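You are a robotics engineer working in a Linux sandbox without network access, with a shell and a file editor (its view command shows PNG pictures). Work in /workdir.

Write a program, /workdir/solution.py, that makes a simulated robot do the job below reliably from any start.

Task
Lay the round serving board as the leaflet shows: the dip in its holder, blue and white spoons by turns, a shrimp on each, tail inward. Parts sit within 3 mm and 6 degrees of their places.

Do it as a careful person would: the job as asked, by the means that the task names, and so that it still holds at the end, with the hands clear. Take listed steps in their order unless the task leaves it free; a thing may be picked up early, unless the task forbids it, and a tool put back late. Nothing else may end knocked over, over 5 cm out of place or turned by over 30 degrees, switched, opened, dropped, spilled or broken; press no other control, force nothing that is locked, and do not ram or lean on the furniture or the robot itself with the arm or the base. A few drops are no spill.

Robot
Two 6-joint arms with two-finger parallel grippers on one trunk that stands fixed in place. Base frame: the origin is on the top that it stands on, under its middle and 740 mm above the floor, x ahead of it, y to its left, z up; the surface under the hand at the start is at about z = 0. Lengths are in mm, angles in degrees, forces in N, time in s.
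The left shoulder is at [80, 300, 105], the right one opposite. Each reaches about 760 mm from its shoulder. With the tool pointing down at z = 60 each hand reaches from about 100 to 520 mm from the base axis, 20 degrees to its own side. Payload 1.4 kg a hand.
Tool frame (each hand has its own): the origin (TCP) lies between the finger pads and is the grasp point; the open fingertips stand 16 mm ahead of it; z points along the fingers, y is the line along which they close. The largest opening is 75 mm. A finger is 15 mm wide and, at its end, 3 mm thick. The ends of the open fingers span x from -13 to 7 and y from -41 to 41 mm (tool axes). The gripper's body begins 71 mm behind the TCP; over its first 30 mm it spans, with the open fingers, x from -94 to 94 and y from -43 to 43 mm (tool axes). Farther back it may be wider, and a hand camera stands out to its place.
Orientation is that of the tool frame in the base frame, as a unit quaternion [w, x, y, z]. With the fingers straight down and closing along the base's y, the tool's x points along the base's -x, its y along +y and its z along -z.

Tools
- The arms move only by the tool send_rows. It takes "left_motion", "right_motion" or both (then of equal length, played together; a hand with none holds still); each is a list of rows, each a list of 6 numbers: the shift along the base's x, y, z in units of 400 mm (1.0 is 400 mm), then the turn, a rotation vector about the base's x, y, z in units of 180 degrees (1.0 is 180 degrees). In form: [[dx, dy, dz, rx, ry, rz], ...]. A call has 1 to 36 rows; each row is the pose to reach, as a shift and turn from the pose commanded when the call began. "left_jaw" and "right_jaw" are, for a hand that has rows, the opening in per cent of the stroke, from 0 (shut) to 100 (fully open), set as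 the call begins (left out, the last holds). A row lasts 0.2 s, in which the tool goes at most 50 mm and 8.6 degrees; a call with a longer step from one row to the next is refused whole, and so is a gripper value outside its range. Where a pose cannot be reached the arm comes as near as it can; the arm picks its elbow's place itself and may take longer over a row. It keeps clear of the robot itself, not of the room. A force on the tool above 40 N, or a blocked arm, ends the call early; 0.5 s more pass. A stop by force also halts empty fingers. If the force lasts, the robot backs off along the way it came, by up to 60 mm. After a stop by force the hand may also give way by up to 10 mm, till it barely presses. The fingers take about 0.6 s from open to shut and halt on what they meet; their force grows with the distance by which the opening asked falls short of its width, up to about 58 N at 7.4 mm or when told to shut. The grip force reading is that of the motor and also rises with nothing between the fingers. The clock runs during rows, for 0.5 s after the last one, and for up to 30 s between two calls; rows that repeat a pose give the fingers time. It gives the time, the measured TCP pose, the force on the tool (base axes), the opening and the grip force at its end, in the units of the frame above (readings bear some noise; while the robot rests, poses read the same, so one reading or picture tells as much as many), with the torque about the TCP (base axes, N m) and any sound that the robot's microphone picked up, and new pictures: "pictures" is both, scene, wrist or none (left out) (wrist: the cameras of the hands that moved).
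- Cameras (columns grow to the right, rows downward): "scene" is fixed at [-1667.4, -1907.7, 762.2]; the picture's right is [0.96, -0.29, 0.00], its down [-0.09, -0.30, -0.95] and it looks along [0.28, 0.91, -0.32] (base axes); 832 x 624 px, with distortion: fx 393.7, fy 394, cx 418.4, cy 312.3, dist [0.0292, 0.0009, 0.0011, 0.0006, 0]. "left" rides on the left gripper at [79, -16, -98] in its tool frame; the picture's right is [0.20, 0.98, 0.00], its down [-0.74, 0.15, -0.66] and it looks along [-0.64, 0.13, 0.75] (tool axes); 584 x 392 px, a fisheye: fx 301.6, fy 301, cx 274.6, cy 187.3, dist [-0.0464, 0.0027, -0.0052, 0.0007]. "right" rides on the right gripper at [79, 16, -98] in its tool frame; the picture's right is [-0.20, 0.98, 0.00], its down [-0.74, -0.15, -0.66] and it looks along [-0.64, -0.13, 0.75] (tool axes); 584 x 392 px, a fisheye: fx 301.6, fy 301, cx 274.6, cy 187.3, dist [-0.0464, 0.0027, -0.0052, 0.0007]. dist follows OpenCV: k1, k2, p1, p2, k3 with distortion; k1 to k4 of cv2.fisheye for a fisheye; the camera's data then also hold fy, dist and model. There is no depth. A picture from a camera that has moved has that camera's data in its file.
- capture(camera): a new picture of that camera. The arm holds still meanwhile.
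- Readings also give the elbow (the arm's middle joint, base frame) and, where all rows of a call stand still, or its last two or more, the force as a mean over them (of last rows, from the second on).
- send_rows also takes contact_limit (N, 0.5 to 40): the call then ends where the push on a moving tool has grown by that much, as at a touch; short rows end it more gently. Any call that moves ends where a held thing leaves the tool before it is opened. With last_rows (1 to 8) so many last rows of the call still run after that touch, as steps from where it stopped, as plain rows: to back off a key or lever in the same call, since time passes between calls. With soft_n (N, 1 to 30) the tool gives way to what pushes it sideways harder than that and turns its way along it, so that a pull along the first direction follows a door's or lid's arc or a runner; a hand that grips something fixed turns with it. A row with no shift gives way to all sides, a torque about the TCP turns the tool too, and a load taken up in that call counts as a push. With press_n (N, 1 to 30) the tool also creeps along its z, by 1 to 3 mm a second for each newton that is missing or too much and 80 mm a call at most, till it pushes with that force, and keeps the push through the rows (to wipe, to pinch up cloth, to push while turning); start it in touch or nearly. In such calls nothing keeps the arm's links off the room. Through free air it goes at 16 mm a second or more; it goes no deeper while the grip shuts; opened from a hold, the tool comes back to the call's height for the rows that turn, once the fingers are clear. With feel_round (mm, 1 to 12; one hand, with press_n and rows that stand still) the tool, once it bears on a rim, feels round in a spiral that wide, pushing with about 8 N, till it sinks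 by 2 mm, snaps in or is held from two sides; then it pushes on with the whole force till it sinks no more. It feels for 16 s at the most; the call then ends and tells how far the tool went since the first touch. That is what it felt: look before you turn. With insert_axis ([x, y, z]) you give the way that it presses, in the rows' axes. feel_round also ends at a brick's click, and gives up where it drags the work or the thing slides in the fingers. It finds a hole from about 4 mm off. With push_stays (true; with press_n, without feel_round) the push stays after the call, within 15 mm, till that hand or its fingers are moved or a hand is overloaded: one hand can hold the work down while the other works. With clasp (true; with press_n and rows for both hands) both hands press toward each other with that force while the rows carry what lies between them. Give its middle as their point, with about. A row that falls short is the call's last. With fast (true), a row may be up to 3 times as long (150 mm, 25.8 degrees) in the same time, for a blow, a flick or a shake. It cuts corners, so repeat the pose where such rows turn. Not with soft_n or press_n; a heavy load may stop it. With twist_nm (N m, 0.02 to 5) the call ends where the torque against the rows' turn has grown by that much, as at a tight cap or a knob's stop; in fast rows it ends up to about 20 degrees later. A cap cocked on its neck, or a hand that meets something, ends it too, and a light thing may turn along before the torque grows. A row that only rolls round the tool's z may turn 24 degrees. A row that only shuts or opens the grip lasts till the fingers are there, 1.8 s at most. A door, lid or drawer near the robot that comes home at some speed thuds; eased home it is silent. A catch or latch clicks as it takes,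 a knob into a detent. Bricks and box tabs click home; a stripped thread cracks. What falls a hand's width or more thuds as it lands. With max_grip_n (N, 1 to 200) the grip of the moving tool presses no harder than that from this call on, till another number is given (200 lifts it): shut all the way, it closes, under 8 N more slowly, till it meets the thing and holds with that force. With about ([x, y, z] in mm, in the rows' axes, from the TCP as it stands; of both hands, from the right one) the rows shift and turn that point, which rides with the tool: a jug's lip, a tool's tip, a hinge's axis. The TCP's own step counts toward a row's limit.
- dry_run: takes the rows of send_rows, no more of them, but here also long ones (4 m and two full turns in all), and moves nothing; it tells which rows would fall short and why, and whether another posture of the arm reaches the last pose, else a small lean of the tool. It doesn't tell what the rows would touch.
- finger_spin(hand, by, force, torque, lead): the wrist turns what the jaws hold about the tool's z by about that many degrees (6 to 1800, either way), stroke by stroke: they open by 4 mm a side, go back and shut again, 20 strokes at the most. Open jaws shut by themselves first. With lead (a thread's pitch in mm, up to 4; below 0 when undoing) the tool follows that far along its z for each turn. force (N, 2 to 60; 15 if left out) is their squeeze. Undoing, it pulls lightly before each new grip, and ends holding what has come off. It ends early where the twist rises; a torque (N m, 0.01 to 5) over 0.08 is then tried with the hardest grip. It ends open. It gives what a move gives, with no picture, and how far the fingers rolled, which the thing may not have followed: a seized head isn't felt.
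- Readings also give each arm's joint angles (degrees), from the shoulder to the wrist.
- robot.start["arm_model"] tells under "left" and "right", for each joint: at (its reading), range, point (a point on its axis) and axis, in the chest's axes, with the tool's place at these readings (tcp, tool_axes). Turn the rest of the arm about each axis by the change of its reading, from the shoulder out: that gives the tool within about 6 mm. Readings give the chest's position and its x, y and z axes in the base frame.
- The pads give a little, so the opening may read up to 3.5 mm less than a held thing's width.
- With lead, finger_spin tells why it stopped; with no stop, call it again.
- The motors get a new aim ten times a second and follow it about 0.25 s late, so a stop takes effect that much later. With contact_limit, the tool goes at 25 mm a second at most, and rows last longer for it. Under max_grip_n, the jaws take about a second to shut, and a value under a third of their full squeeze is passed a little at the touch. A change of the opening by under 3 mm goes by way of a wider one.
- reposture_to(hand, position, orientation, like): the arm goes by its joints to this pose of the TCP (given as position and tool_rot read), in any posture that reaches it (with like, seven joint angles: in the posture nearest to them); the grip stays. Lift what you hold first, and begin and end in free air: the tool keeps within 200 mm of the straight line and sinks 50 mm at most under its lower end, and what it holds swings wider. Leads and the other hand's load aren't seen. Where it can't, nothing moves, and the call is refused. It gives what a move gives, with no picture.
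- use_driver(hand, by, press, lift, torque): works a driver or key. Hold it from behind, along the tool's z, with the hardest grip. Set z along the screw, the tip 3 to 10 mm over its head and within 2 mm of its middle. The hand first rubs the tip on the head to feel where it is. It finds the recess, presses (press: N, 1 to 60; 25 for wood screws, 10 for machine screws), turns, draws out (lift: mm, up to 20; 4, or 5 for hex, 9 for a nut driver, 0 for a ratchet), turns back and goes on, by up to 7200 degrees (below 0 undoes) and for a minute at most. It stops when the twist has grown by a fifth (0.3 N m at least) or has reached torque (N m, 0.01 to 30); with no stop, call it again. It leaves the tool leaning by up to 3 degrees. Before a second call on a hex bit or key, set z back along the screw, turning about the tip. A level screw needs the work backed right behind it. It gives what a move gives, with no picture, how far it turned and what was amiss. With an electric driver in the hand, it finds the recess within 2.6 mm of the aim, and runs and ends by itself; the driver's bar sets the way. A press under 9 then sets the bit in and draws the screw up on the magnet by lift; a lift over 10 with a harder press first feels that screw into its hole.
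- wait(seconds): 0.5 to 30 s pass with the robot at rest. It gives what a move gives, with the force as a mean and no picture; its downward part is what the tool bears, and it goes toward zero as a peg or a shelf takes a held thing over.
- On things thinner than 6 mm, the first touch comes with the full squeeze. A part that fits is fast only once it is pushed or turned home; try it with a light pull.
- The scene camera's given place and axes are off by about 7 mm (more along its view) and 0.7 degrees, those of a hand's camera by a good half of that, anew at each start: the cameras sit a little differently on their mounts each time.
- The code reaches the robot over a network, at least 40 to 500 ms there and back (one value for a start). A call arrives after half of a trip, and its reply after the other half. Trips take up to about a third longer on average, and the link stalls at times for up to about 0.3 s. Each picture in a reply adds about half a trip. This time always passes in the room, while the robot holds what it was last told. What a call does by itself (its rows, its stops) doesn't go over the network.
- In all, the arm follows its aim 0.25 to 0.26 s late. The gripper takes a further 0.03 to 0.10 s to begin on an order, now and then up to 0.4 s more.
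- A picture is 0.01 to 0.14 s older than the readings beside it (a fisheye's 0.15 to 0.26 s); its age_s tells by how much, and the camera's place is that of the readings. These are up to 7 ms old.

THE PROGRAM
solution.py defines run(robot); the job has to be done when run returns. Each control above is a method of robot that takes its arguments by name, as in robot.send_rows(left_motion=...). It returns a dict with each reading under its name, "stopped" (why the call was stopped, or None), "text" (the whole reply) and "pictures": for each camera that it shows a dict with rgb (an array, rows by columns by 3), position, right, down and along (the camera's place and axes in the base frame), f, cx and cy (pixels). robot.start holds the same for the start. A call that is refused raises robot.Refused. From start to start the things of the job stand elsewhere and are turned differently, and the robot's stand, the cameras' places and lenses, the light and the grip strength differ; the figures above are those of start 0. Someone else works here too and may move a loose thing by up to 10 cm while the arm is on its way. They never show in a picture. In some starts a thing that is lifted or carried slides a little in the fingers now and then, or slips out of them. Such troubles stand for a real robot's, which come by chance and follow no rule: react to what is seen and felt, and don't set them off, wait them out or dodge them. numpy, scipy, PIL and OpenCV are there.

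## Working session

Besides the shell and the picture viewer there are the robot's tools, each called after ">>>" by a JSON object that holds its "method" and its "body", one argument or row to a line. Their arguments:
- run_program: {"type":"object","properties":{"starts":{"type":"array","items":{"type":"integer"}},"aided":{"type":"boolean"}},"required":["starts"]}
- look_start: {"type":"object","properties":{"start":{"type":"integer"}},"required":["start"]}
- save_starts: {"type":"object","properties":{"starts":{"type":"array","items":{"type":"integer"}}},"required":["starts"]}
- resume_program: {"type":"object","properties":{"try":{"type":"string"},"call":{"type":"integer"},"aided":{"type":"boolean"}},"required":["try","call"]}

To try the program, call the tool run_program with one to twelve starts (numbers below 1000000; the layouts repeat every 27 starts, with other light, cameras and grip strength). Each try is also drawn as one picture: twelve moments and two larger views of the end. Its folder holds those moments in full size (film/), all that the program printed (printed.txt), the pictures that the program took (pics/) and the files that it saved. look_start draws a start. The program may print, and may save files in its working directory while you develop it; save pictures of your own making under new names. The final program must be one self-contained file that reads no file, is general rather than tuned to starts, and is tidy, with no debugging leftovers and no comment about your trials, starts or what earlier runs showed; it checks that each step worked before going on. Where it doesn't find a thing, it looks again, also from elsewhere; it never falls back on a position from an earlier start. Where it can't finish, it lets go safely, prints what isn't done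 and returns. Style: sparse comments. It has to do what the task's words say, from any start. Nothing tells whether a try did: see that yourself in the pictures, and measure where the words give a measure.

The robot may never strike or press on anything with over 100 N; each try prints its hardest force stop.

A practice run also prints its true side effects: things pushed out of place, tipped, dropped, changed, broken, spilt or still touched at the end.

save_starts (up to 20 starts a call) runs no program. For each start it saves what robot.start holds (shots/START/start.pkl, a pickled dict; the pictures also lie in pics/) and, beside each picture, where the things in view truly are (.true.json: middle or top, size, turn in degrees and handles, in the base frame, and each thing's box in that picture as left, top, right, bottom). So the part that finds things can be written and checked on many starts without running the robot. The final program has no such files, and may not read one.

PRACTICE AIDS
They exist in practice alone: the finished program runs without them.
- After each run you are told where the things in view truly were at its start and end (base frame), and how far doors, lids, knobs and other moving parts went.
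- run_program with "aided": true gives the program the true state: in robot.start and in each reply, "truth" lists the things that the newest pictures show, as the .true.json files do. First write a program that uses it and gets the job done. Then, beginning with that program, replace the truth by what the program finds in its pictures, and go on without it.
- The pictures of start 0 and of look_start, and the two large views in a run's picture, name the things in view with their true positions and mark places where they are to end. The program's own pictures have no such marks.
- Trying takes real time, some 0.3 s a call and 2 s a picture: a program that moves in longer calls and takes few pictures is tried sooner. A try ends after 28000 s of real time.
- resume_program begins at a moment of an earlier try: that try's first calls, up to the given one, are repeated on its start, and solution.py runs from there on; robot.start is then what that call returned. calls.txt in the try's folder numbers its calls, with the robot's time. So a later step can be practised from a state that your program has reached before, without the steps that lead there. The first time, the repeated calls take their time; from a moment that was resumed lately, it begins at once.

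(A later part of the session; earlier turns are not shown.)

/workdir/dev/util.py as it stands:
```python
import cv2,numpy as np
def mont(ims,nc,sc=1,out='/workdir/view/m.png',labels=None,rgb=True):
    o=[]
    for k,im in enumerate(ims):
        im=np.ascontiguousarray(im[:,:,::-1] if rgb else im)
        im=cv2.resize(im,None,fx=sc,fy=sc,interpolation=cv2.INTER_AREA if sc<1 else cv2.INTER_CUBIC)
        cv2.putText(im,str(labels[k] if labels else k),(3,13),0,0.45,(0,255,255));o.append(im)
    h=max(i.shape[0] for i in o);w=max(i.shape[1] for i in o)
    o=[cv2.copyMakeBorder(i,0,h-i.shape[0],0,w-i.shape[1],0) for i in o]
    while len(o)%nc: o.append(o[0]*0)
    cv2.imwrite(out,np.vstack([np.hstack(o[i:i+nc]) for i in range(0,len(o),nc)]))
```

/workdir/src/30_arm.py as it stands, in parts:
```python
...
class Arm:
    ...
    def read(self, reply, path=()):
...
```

```bash
cd /workdir && cat dev/c1.py dev/m1.py dev/f2.py; cat shots/0/pics/*left*.true.json | head -80
```

```text
from b2 import *
G=[98.24,23.4,14.52,23.54,135,-1.2]
def fix(pic):
    pic=dict(pic);pic['f']-=1.15;pic['fy']-=1.45;pic['cx']+=1;pic['cy']-=1;return pic
def mount(st,side):
    p0,R0=pose(side,st);C0=Cam(st['pictures'][side]);return R0.T@(C0.p-p0),Rot.from_matrix(R0.T@C0.R).as_matrix()
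SIG=np.array([.5,.5,.5,2,2,2, 3,3,3,.3,.3,.3, 6,6,5,.8,.8])
def tool(side,x,q,dr):
    p,R=fk(side,q+rad(x[:6])-rad([.15,.02,0,.03,.07,.06])*dr);T=Rot.from_rotvec(rad([x[15],x[16],0])).as_matrix()
    return BASE[side]+x[12:15]+T@(p-BASE[side]),T@R
def campose(side,x,q,dr,m):
    p,R=tool(side,x,q,dr);return p+R@(m[0]+x[6:9]),R@Rot.from_rotvec(rad(x[9:12])).as_matrix()@m[1]
def calib(run):
    st,L=pickle.load(open(f'../runs/{run}/log.pkl','rb'))
    b=[t for t in st['truth'] if 'board' in t['name']][0];B=np.array(b['centre'][:2]+[23.]);Q=rz(rad(b['yaw']));V=[];X={}
    for side in BASE:
        M=[l for l in L if l[0]==side];m=mount(st,side)
        if not M: continue
        mask=handmask([l[2]['pictures'][side]['rgb'] for l in M if l[2][side+'_gripper_width']>70]);D=[];qs=[joints(side,st)]+[joints(side,l[2]) for l in M]
        for i,l in enumerate(M):
            if (len(l)==3 or l[3]=='board') and l[2][side+'_gripper_width']>70:
                C,d=fit(fix(l[2]['pictures'][side]),mask,B,b['yaw'],G)
                if d['rms']<.25: D.append((qs[i+1],np.sign(qs[i+1]-qs[i]),Q@C.p+B,Q@C.R))
        def f(x):
            o=[]
            for q,dr,p,R in D:
                a,b=campose(side,x,q,dr,m);o+=[(a-p)/.5,deg(Rot.from_matrix(b@R.T).as_rotvec())/.14]
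            return np.concatenate(o+[x/SIG])
        r=least_squares(f,np.zeros(17));print(run,side,len(D),r.x,r.fun.std().round(2));X[side]=(r.x,m,mask)
        for i,l in enumerate(M):
            pic=fix(l[2]['pictures'][side]);V.append(dict(side=side,name=l[3] if len(l)>3 else 'board',rgb=pic['rgb'],C=Cam(pic,*campose(side,r.x,qs[i+1],np.sign(qs[i+1]-qs[i]),m)),w=l[2][side+'_gripper_width'],mask=mask))
    return st,V,X
def crop(v,c,half=45,n=300,asp=1):
    C=v['C'];d=c-C.p;d=d/np.linalg.norm(d);e1=np.cross(d,[0,0,1]);e1/=np.linalg.norm(e1);e2=np.cross(d,e1)
    g=np.linspace(-half,half,n);h=g[int(n*(1-asp)/2):n-int(n*(1-asp)/2)];uv=C.proj(c+g[None,:,None]*e1+h[:,None,None]*e2).astype(np.float32)
    def to(P):
        r=P-C.p;r=C.p+r*(((c-C.p)@d)/(r@d))[:,None]-c;return np.stack([r@e1-g[0],r@e2-h[0]],1)/(g[1]-g[0])
    return cv2.remap(v['rgb'],uv[...,0],uv[...,1],cv2.INTER_CUBIC),to
if __name__=='__main__':
    A={r:calib(r) for r in('008_start9','007_start10','006_start2','006_start3','006_start10')}
    pickle.dump(A,open('c1.pkl','wb'))
from c1 import *
import sys
A=pickle.load(open('c1.pkl','rb'))
def ring(a,b,z,n=36):
    t=np.linspace(0,2*np.pi,n,endpoint=False);return np.stack([a*np.cos(t),b*np.sin(t),z+0*t],1)
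def xring(x,ry_,rz_,z,n=20): return ring(ry_,rz_,x,n)[:,[2,0,1]]+[0,0,z]
def spoon(g):
    a,b,top=g[:3]
    bowl=np.vstack([ring(a-.8,b-.6,top),ring(a,b,top-1.3),ring(a*g[3]/22,b*g[3]/22,11),ring(a*g[4]/22,b*g[4]/22,7),ring(a*g[5]/22,b*g[5]/22,4)])
    xs=[31,42,52,62,72,81,g[6]];sec=[np.array([[x,s*w,z-d] for s in(-1,1) for d in(0,g[7])]) for x,w,z in zip(xs,g[8:15],g[15:22])]
    return [bowl,np.vstack([ring(22,13,0),ring(22,13,4)])]+[np.vstack(sec[i:i+2]) for i in range(6)]
def shrimp(g):
    zc=g[0]
    body=np.vstack([xring(x,r,r*g[1]/13,zc) for x,r in zip([g[2],-16,-8,0,8,16,g[3]],g[4:11])])
    neck=np.vstack([xring(-21,g[11],g[11],g[12]),xring(-35,g[13],g[13],g[14])])
    tz=lambda x:g[15]+(g[16]-g[15])*(-35-x)/15
    lobe=lambda s:np.array([[x,s*y,tz(x)+d] for x,y in((-34,0),(-35,g[17]),(-41,g[18]),(-47,g[19]),(g[20],6),(g[20]+1,3),(g[21],0)) for d in(-.8,.8)])
    return [body,neck,lobe(1),lobe(-1)]
def holder(g): return [np.vstack([ring(g[0],g[0],g[1]),ring(g[2],g[2],g[3]),ring(g[4],g[4],3.5)]),np.vstack([ring(22,22,0),ring(22,22,4)])]
def cup(g): return [np.vstack([ring(g[0],g[0],g[1]),ring(g[2],g[2],g[3])])]
M={'spoon':(spoon,[33,22,16.5,21.5,20,17,85,2.5,6,6,6.5,7.5,8,8,4,15,21,28,33,34,33,32]),
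   'shrimp':(shrimp,[14,13,-22,22,10,12.5,13,13,13,12.5,10,7,15,4,19,20,26,4,8,9,-51,-47]),
   'holder':(holder,[28.5,28,28,7,26]),'cup':(cup,[24,41,24,1])}
def outline(C,parts,step=2):
    P=np.vstack(parts);d=P.mean(0)-C.p;dist=np.linalg.norm(d);d/=dist;e1=np.cross(d,C.R[:,1]);e1/=np.linalg.norm(e1);e2=np.cross(d,e1)
    r=P-C.p;U=np.stack([r@e1,r@e2],1)/(r@d)[:,None]*dist
    o=np.cumsum([0]+[len(p) for p in parts]);H=[o[i]+cv2.convexHull(U[o[i]:o[i+1]].astype(np.float32),returnPoints=False)[:,0] for i in range(len(parts))]
    I=[];J=[];T=[];N=[];K=[];planes=[]
    for k,h in enumerate(H):
        h2=np.roll(h,-1);e=U[h2]-U[h];l=np.linalg.norm(e,axis=1)+1e-9;n=np.stack([e[:,1],-e[:,0]],1)/l[:,None];c=np.r_[0,np.cumsum(l)]
        s=np.arange(step/2,c[-1],step);j=np.searchsorted(c,s)-1
        I+=list(h[j]);J+=list(h2[j]);T+=list((s-c[j])/l[j]);N+=list(n[j]);K+=[k]*len(s);planes.append((n,(n*U[h]).sum(1)))
    I,J,T,N,K=map(np.array,(I,J,T,N,K));Q=U[I]+(U[J]-U[I])*T[:,None]+N*.5;ok=np.ones(len(I),bool)
    for n,c in planes: ok&=(Q@n.T-c).max(1)>0
    return I[ok],J[ok],T[ok,None],N[ok]@np.stack([e1,e2]),K[ok]
def place(parts,y,z): return [p@rz(rad(y[2])).T+[y[0],y[1],z] for p in parts]
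if __name__=='__main__':
  ims=[]
  for key in M:
    fn,g=M[key];g=np.array(g,float);g0=g.copy();O=[];Y=[];Z=[];off={'spoon':-26,'shrimp':14.5}.get(key,0);TT=[]
    for run in ('008_start9','007_start10','006_start3'):
      st,V,X=A[run]
      for t in st['truth']:
        if key not in t['name']: continue
        c=np.array(t['centre']);y=c+rz(rad(t['yaw']))@[off,0,0];n=0
        for v in V:
            if np.linalg.norm(v['C'].p-c)<250 and samp(1.-v['mask'],v['C'].proj(y[None]))[0]>.9 and v['w']>70: O.append([len(Y),v]);n+=1
        if n: Y.append([y[0],y[1],t['yaw']]);Z.append(t['foot_top_z'][0]);TT.append(t)
    Y=np.array(Y);Y0=Y.copy();ng=len(g);x=np.r_[g,Y.ravel(),np.zeros(2*len(O))];x0=x.copy()
    for W in (6,4,3,2,2):
        ms=[]
        for m,(i,v) in enumerate(O):
            C=v['C'];parts=place(fn(x[:ng]),x[ng+3*i:ng+3*i+3],Z[i]);I,J,T,N,K=outline(C,parts);P=np.vstack(parts);P=P[I]+(P[J]-P[I])*T
            uv=C.proj(P);n=C.proj(P+.1*N)-uv;n/=np.linalg.norm(n,axis=1)[:,None];uv=uv+x[ng+Y.size+2*m:][:2]
            s=np.arange(-W-1,W+1.01,.25);S=(uv[:,None]+n[:,None]*s[:,None]).astype(np.float32)
            pr=cv2.remap(cv2.GaussianBlur(v['rgb'].astype(np.float32),(0,0),.6),S[...,0],S[...,1],cv2.INTER_LINEAR)
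            Gd=np.linalg.norm(gaussian_filter1d(pr,2,axis=1,order=1)[:,4:-4]*4,axis=2);j=Gd.argmax(1)
            ok=(samp(1.-v['mask'],S).min(1)>.99)&(Gd.max(1)>7)&(j>0)&(j<Gd.shape[1]-1)&((K!=1)|(key=='shrimp'))
            ms.append((I[ok],J[ok],T[ok],n[ok],(uv+n*s[4:-4][j][:,None])[ok]))
        def res(x,m):
            i,v=O[m];I,J,T,n,E=ms[m];P=np.vstack(place(fn(x[:ng]),x[ng+3*i:ng+3*i+3],Z[i]))
            return ((v['C'].proj(P[I]+(P[J]-P[I])*T)+x[ng+Y.size+2*m:][:2]-E)*n).sum(1)
        for it in range(2):
            pw=np.r_[np.ones(ng)*.1,np.ones(Y.size)*.3,np.ones(2*len(O))*2];H=np.diag(pw);b=pw*(x-x0);rr=[]
            for m,(i,v) in enumerate(O):
                idx=np.r_[np.arange(ng),ng+3*i+np.arange(3),ng+Y.size+2*m+np.arange(2)];r=res(x,m);rr.append(r)
                Jm=np.stack([(res(x+1e-3*(np.arange(len(x))==k),m)-r)/1e-3 for k in idx],1);w=1/(1+(r/(W/4))**2)
                H[np.ix_(idx,idx)]+=Jm.T@(Jm*w[:,None]);b[idx]+=Jm.T@(r*w)
            x=x-np.linalg.solve(H,b)
    Y=x[ng:ng+Y.size].reshape(-1,3)
    print(key,len(O),x[:ng].round(1).tolist(),1.48*np.median(abs(np.concatenate(rr))));d=np.array([np.r_[(rz(-rad(a[2]))@np.r_[(a-b)[:2],0])[:2],a[2]-b[2]] for a,b in zip(Y,Y0)]);print(np.median(d,0),d.std(0),len(d))
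    for m in np.linspace(0,len(O)-1,8 if key[0]=='s' else 2).astype(int):
        i,v=O[m];im,to=crop(v,np.array(TT[i]['centre']),68 if key=='spoon' else 45,390,.68);parts=place(fn(x[:ng]),Y[i],Z[i]);I,J,T,N,K=outline(v['C'],parts);P=np.vstack(parts)
        for u in to(P[I]+(P[J]-P[I])*T): cv2.circle(im,tuple(np.round(u).astype(int)),1,(0,255,0),-1)
        ims.append(im)
  mont(ims,4)
from m1 import *
for side in BASE:
    mm=[mount(pickle.load(open(f'../shots/{s}/start.pkl','rb')),side) for s in range(27)]
    P=np.array([m[0] for m in mm]);R=Rot.from_matrix([m[1] for m in mm]);print(side,P.mean(0),P.std(0),R.mean().as_matrix().round(4).tolist(),deg((R*R.mean().inv()).as_rotvec()).std(0))
for run,side in(('006_start3','left'),('006_start2','right')):
    st,L=pickle.load(open(f'../runs/{run}/log.pkl','rb'));mm=[mount(l[2],side) for l in L];P=np.array([m[0] for m in mm]);print(P.mean(0),P.std(0),Rot.from_matrix([m[1] for m in mm]).mean().as_matrix().round(4).tolist())
    D=np.array([fk(side,joints(side,l[2]))[0]-pose(side,l[2])[0] for l in L]);print(D.mean(0),D.std(0))
def finger(g,w,s):
    sec=lambda z,x0,x1,y0,y1,y2:np.array([[x0,y0,z],[x0,y1,z],[x1,y0,z],[x1,y2,z]])
    S=[sec(g[0],g[1],g[2],0,g[3],g[3]),sec(g[4],g[5],g[6],0,g[7],g[7]),sec(-16,g[8],g[9],g[10],g[11],g[12]),sec(-58,g[13],g[14],g[15],g[16],g[17])]
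    return [(np.vstack(p)+[0,w/2,0])*[1,s,1] for p in(S[:3],S[2:])]
g=np.array([16,2,-3,2,11,7,-7,2.5,7,-28,.5,6.6,6.6,8,-52,3,22,22.])
O=[];Y=[]
for run,(st,V,X) in A.items():
    for side,(x,m,_) in X.items():
        if run=='007_start10': continue
        C=Cam(fix(st['pictures'][side]),m[0]+x[6:9],Rot.from_rotvec(rad(x[9:12])).as_matrix()@m[1])
        O.append((len(Y),C,np.mean([v['rgb'] for v in V if v['side']==side and v['w']>70],0),75,1))
        O+=[(len(Y),C,v['rgb'],v['w'],.5) for v in V if v['side']==side and v['w']<70];Y.append(x[6:9])
ng=len(g);x=np.r_[g,np.zeros(3*len(Y))];x0=x.copy()
mk=lambda x,i,w:[p+x[ng+3*i:ng+3*i+3] for s in(-1,1) for p in finger(x[:ng],w,s)]
for W in (8,6,4,3,2,2,2):
    pw=np.r_[np.ones(ng)*.05,np.ones(3*len(Y))*.05];H=np.diag(pw);b=pw*(x-x0);rr=[];ims=[]
    for i,C,im,w,wt in O:
        parts=mk(x,i,w);I,J,T,N,K=outline(C,parts,.8);pts=lambda x:(lambda P:P[I]+(P[J]-P[I])*T)(np.vstack(mk(x,i,w)));P=pts(x)
        uv=C.proj(P);n=C.proj(P+.1*N)-uv;n/=np.linalg.norm(n,axis=1)[:,None]
        s=np.arange(-W-1,W+1.01,.25);S=(uv[:,None]+n[:,None]*s[:,None]).astype(np.float32)
        pr=cv2.remap(cv2.GaussianBlur(im.astype(np.float32).mean(2),(0,0),.6),S[...,0],S[...,1],cv2.INTER_LINEAR)
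        Gd=gaussian_filter1d(pr,2,axis=1,order=1)[:,4:-4]*4;j=Gd.argmax(1);ok=(Gd.max(1)>5)&(j>0)&(j<Gd.shape[1]-1)&(P[:,2]>-50)&(uv[:,1]<295)
        E=uv+n*s[4:-4][j][:,None];res=lambda x:((C.proj(pts(x))-E)*n).sum(1)[ok]
        idx=np.r_[np.arange(ng),ng+3*i+np.arange(3)];r=res(x);rr.append(r)
        Jm=np.stack([(res(x+1e-3*(np.arange(len(x))==k))-r)/1e-3 for k in idx],1);ww=wt/(1+(r/(W/4))**2)
        H[np.ix_(idx,idx)]+=Jm.T@(Jm*ww[:,None]);b[idx]+=Jm.T@(r*ww)
        if wt==1:
            o=cv2.resize(np.clip(im[110:230,130:420]*1.5,0,255).astype(np.uint8),None,fx=5,fy=5,interpolation=cv2.INTER_CUBIC)
            for u in (uv-[130,110])*5+2: cv2.circle(o,tuple(np.round(u).astype(int)),1,(0,255,0),-1)
            ims.append(o)
    x=x-np.linalg.solve(H,b)
print(x[:ng].round(1).tolist(),1.48*np.median(abs(np.concatenate(rr))));print(np.c_[x[ng:].reshape(-1,3),Y])
mont(ims[:2],1,.8)
{"time_s": 0.0, "things": [{"name": "round serving board", "centre": [237.0, -57.0, 12.0], "size": [270.0, 270.0, 23.0], "yaw": -82.0, "tilt": 0, "foot_top_z": [0.0, 23.0], "box": [-27, -80, 67, 59]}, {"name": "blue tasting spoon", "centre": [164.0, 173.0, 17.0], "size": [118.0, 44.0, 34.0], "yaw": 151.0, "tilt": 0, "foot_top_z": [0.0, 34.0]}, {"name": "baked kataifi shrimp", "centre": [216.0, -312.0, 18.0], "size": [73.0, 27.0, 29.0], "yaw": -82.0, "tilt": 0, "foot_top_z": [4.0, 33.0]}, {"name": "white tasting spoon", "centre": [185.0, 345.0, 17.0], "size": [118.0, 44.0, 34.0], "yaw": -95.0, "tilt": 0, "foot_top_z": [0.0, 34.0], "box": [410, -111, 480, -73]}, {"name": "baked kataifi shrimp", "centre": [223.0, -408.0, 18.0], "size": [73.0, 27.0, 29.0], "yaw": -91.0, "tilt": 0, "foot_top_z": [4.0, 33.0]}, {"name": "blue tasting spoon", "centre": [293.0, 178.0, 17.0], "size": [118.0, 44.0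, 34.0], "yaw": 81.0, "tilt": 0, "foot_top_z": [0.0, 34.0], "box": [38, -111, 225, 12]}, {"name": "baked kataifi shrimp", "centre": [324.0, -337.0, 18.0], "size": [73.0, 27.0, 29.0], "yaw": -175.0, "tilt": 0, "foot_top_z": [4.0, 33.0]}, {"name": "white tasting spoon", "centre": [275.0, 347.0, 17.0], "size": [118.0, 44.0, 34.0], "yaw": 74.0, "tilt": 0, "foot_top_z": [0.0, 34.0], "box": [306, -101, 471, 20]}, {"name": "baked kataifi shrimp", "centre": [305.0, -608.0, 14.0], "size": [73.0, 27.0, 29.0], "yaw": 46.0, "tilt": 0, "foot_top_z": [0.0, 29.0]}, {"name": "blue tasting spoon", "centre": [370.0, 199.0, 17.0], "size": [118.0, 44.0, 34.0], "yaw": 94.0, "tilt": 0, "foot_top_z": [0.0, 34.0], "box": [73, -1, 231, 83]}, {"name": "baked kataifi shrimp", "centre": [463.0, -434.0, 14.0], "size": [73.0, 27.0, 29.0], "yaw": 117.0, "tilt": 0, "foot_top_z": [0.0, 29.0]}, {"name": "white tasting spoon", "centre": [474.0, 331.0, 17.0], "size": [118.0, 44.0, 34.0], "yaw": 179.0, "tilt": 0, "foot_top_z": [0.0, 34.0], "box": [266, 131, 330, 232]}, {"name": "baked kataifi shrimp", "centre": [339.0, -402.0, 18.0], "size": [73.0, 27.0, 29.0], "yaw": -90.0, "tilt": 0, "foot_top_z": [4.0, 33.0]}, {"name": "copper dip holder", "centre": [445.0, 160.0, 14.0], "size": [57.0, 57.0, 28.0], "yaw": -90.0, "tilt": 0, "foot_top_z": [0.0, 28.0], "box": [71, 88, 143, 165]}, {"name": "pepper dip cup", "centre": [436.0, -187.0, 21.0], "size": [48.0, 48.0, 41.0], "yaw": -168.0, "tilt": 0, "foot_top_z": [0.0, 41.0]}, {"name": "aluminium oven tray", "centre": [278.0, -358.0, 6.0], "size": [215.0, 200.0, 12.0], "yaw": -87.0, "tilt": 0, "foot_top_z": [0.0, 12.0]}]}
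```

```bash
cd /workdir && cat > dev/lg.py <<'E'
import pickle,cv2,numpy as np,glob,sys,time
sys.path.insert(0,'/workdir/dev')
from util import mont
np.set_printoptions(precision=2,suppress=True,linewidth=200)
def load(run,decode=True):
    L=[];f=open(f'/workdir/runs/{run}/log.pkl','rb')
    while True:
        try: n,k,r=pickle.load(f)
        except Exception: break
        if decode:
            for p in (r.get('pictures') or {}).values(): p['rgb']=cv2.imdecode(p['rgb'],1)
        L.append((n,k,r))
    return L
def source(pat='*'):
    g={}
    for f in sorted(glob.glob(f'/workdir/src/{pat}.py')): exec(compile(open(f).read(),f,'exec'),g)
    return g
E
cd dev && python -c "
from lg import *
L=load('011_start27')
print([k for k in L[1][2]]); print({k:v for k,v in L[1][2]['pictures']['left'].items() if k!='rgb'})
mont([r['pictures'][s]['rgb'] for s in ('left','right') for n,k,r in L],4,.75)
"
```

```text
['stopped', 'text', 'time_s', 'left_position', 'left_tool_rot', 'left_ft_force', 'left_mean force', 'left_torque', 'left_gripper_width', 'left_gripper_force', 'left_joint angles', 'left_elbow', 'right_position', 'right_tool_rot', 'right_ft_force', 'right_mean force', 'right_torque', 'right_gripper_width', 'right_gripper_force', 'right_joint angles', 'right_elbow', "left joints allow a turn about the tool's z of", "right joints allow a turn about the tool's z of", 'chest position', 'chest axes', 'truth', 'pictures']
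{'position': array([118. , 282.1, 255.7]), 'right': array([-0.2 ,  0.98, -0.04]), 'down': array([0.61, 0.16, 0.78]), 'along': array([ 0.77,  0.13, -0.63]), 'f': 301.6, 'cx': 274.6, 'cy': 187.3, 'fy': 301.0, 'dist': array([-0.05,  0.  , -0.01,  0.  ]), 'model': 'fisheye', 'age_s': 0.186}
```

View /workdir/view/m.png

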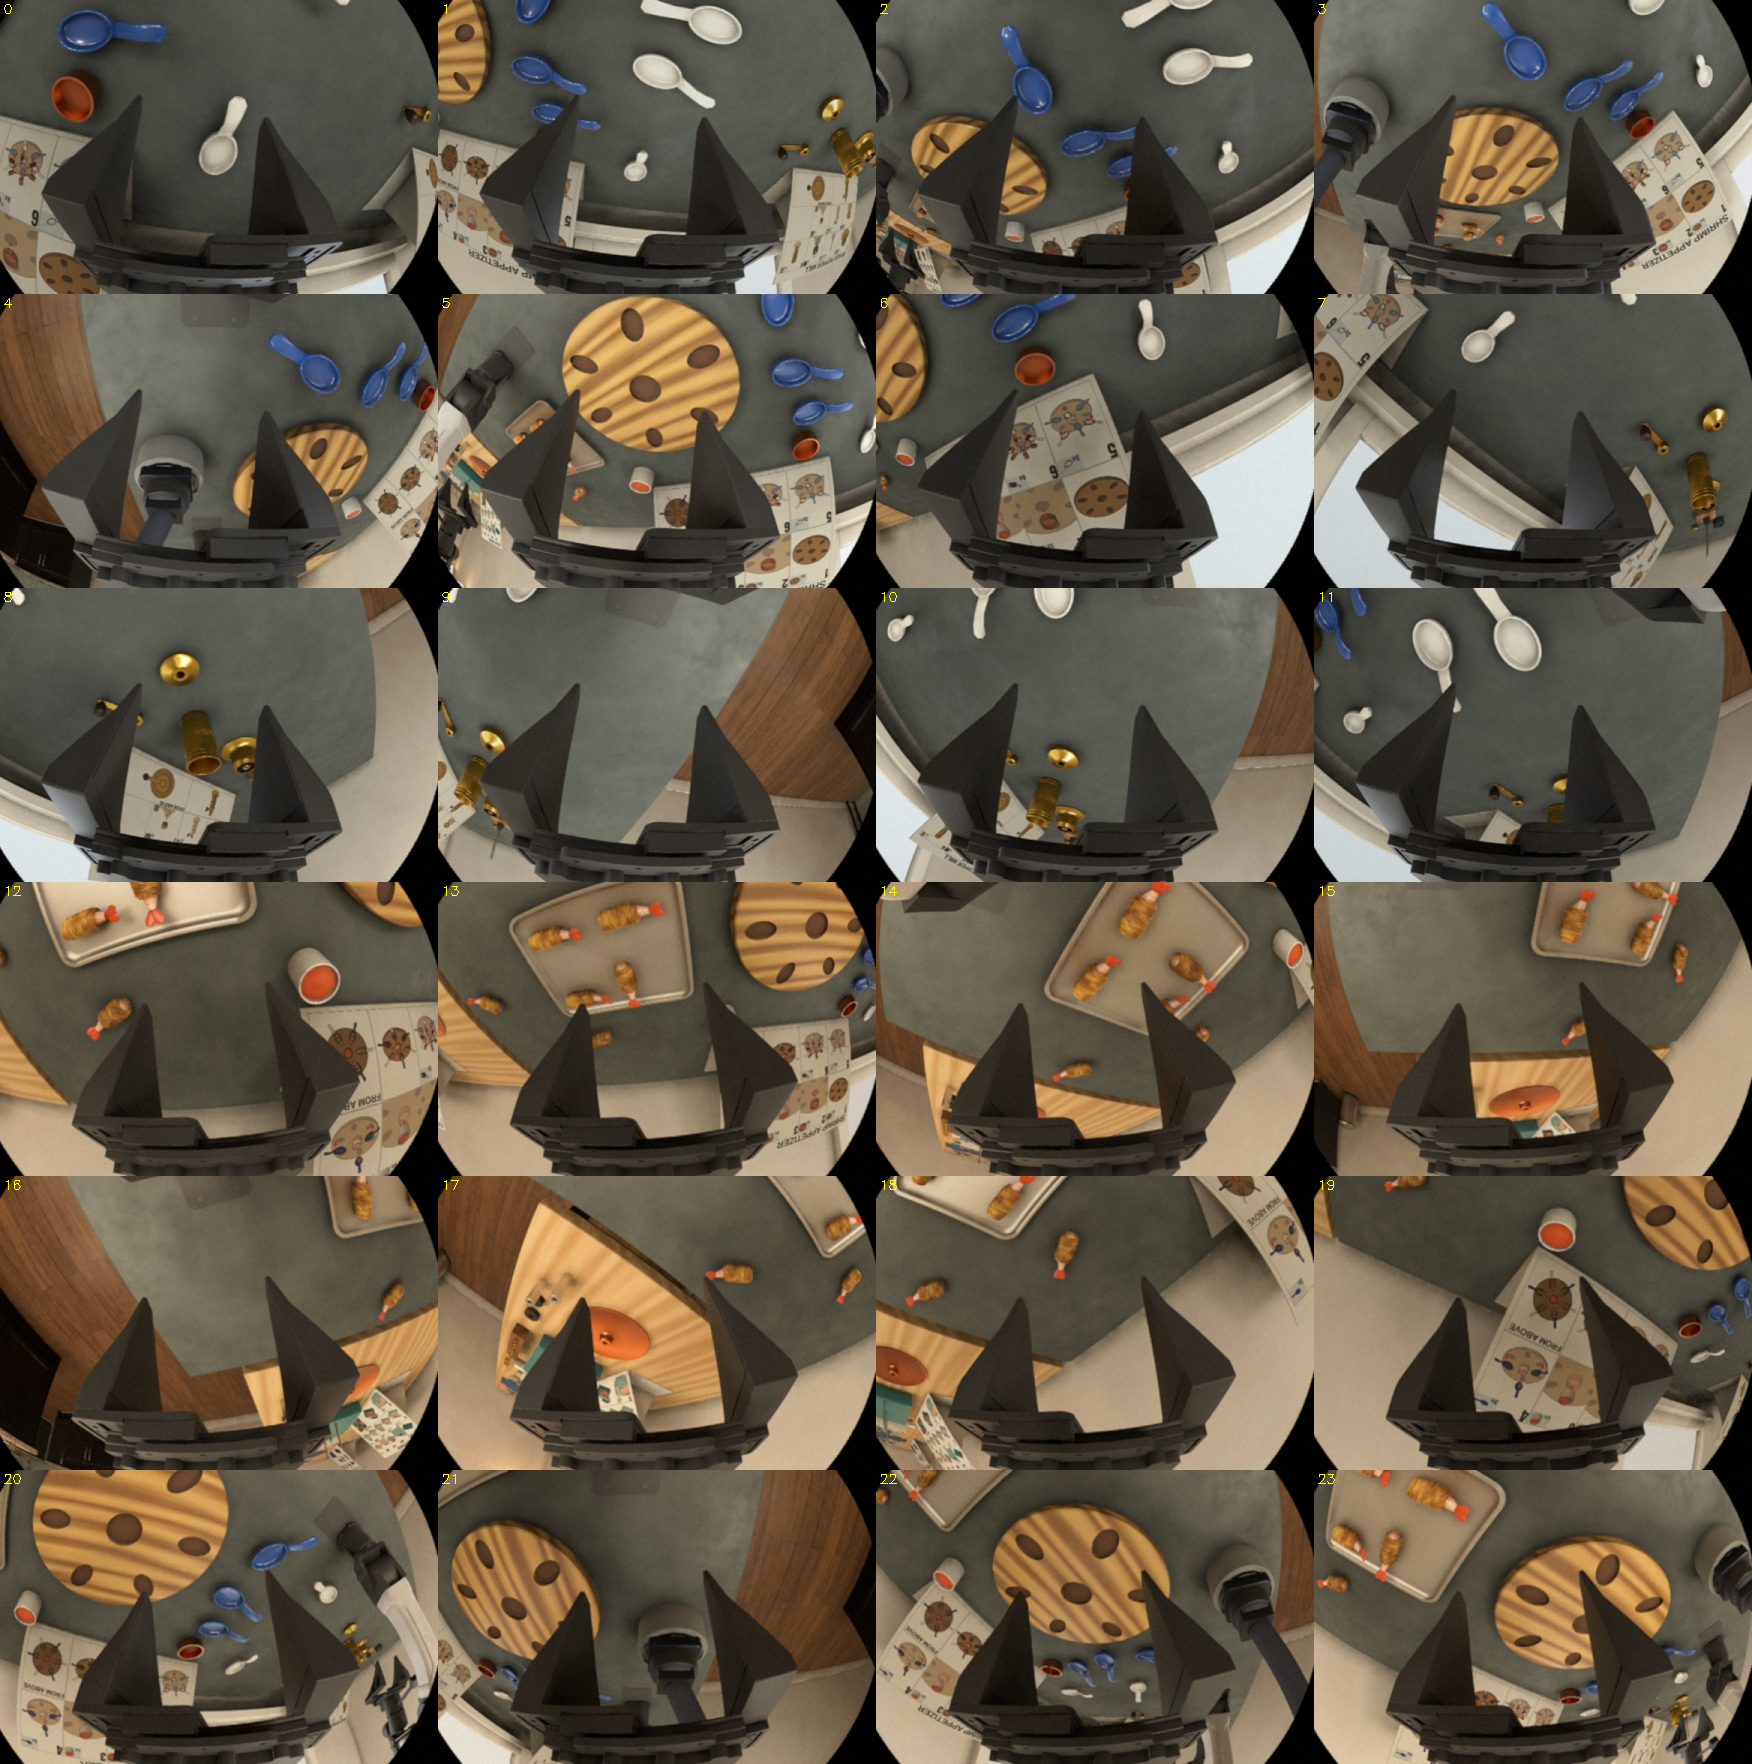

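```bash
cd /workdir/dev && python -c "
from lg import *
ims=[]
for s in range(27,39):
    L=load('011_start%d'%s)
    ims+=[L[1][2]['pictures']['left']['rgb'][:300],L[1][2]['pictures']['right']['rgb'][:300]]
mont(ims,4,.75)
"
```

```text
(no output)
```

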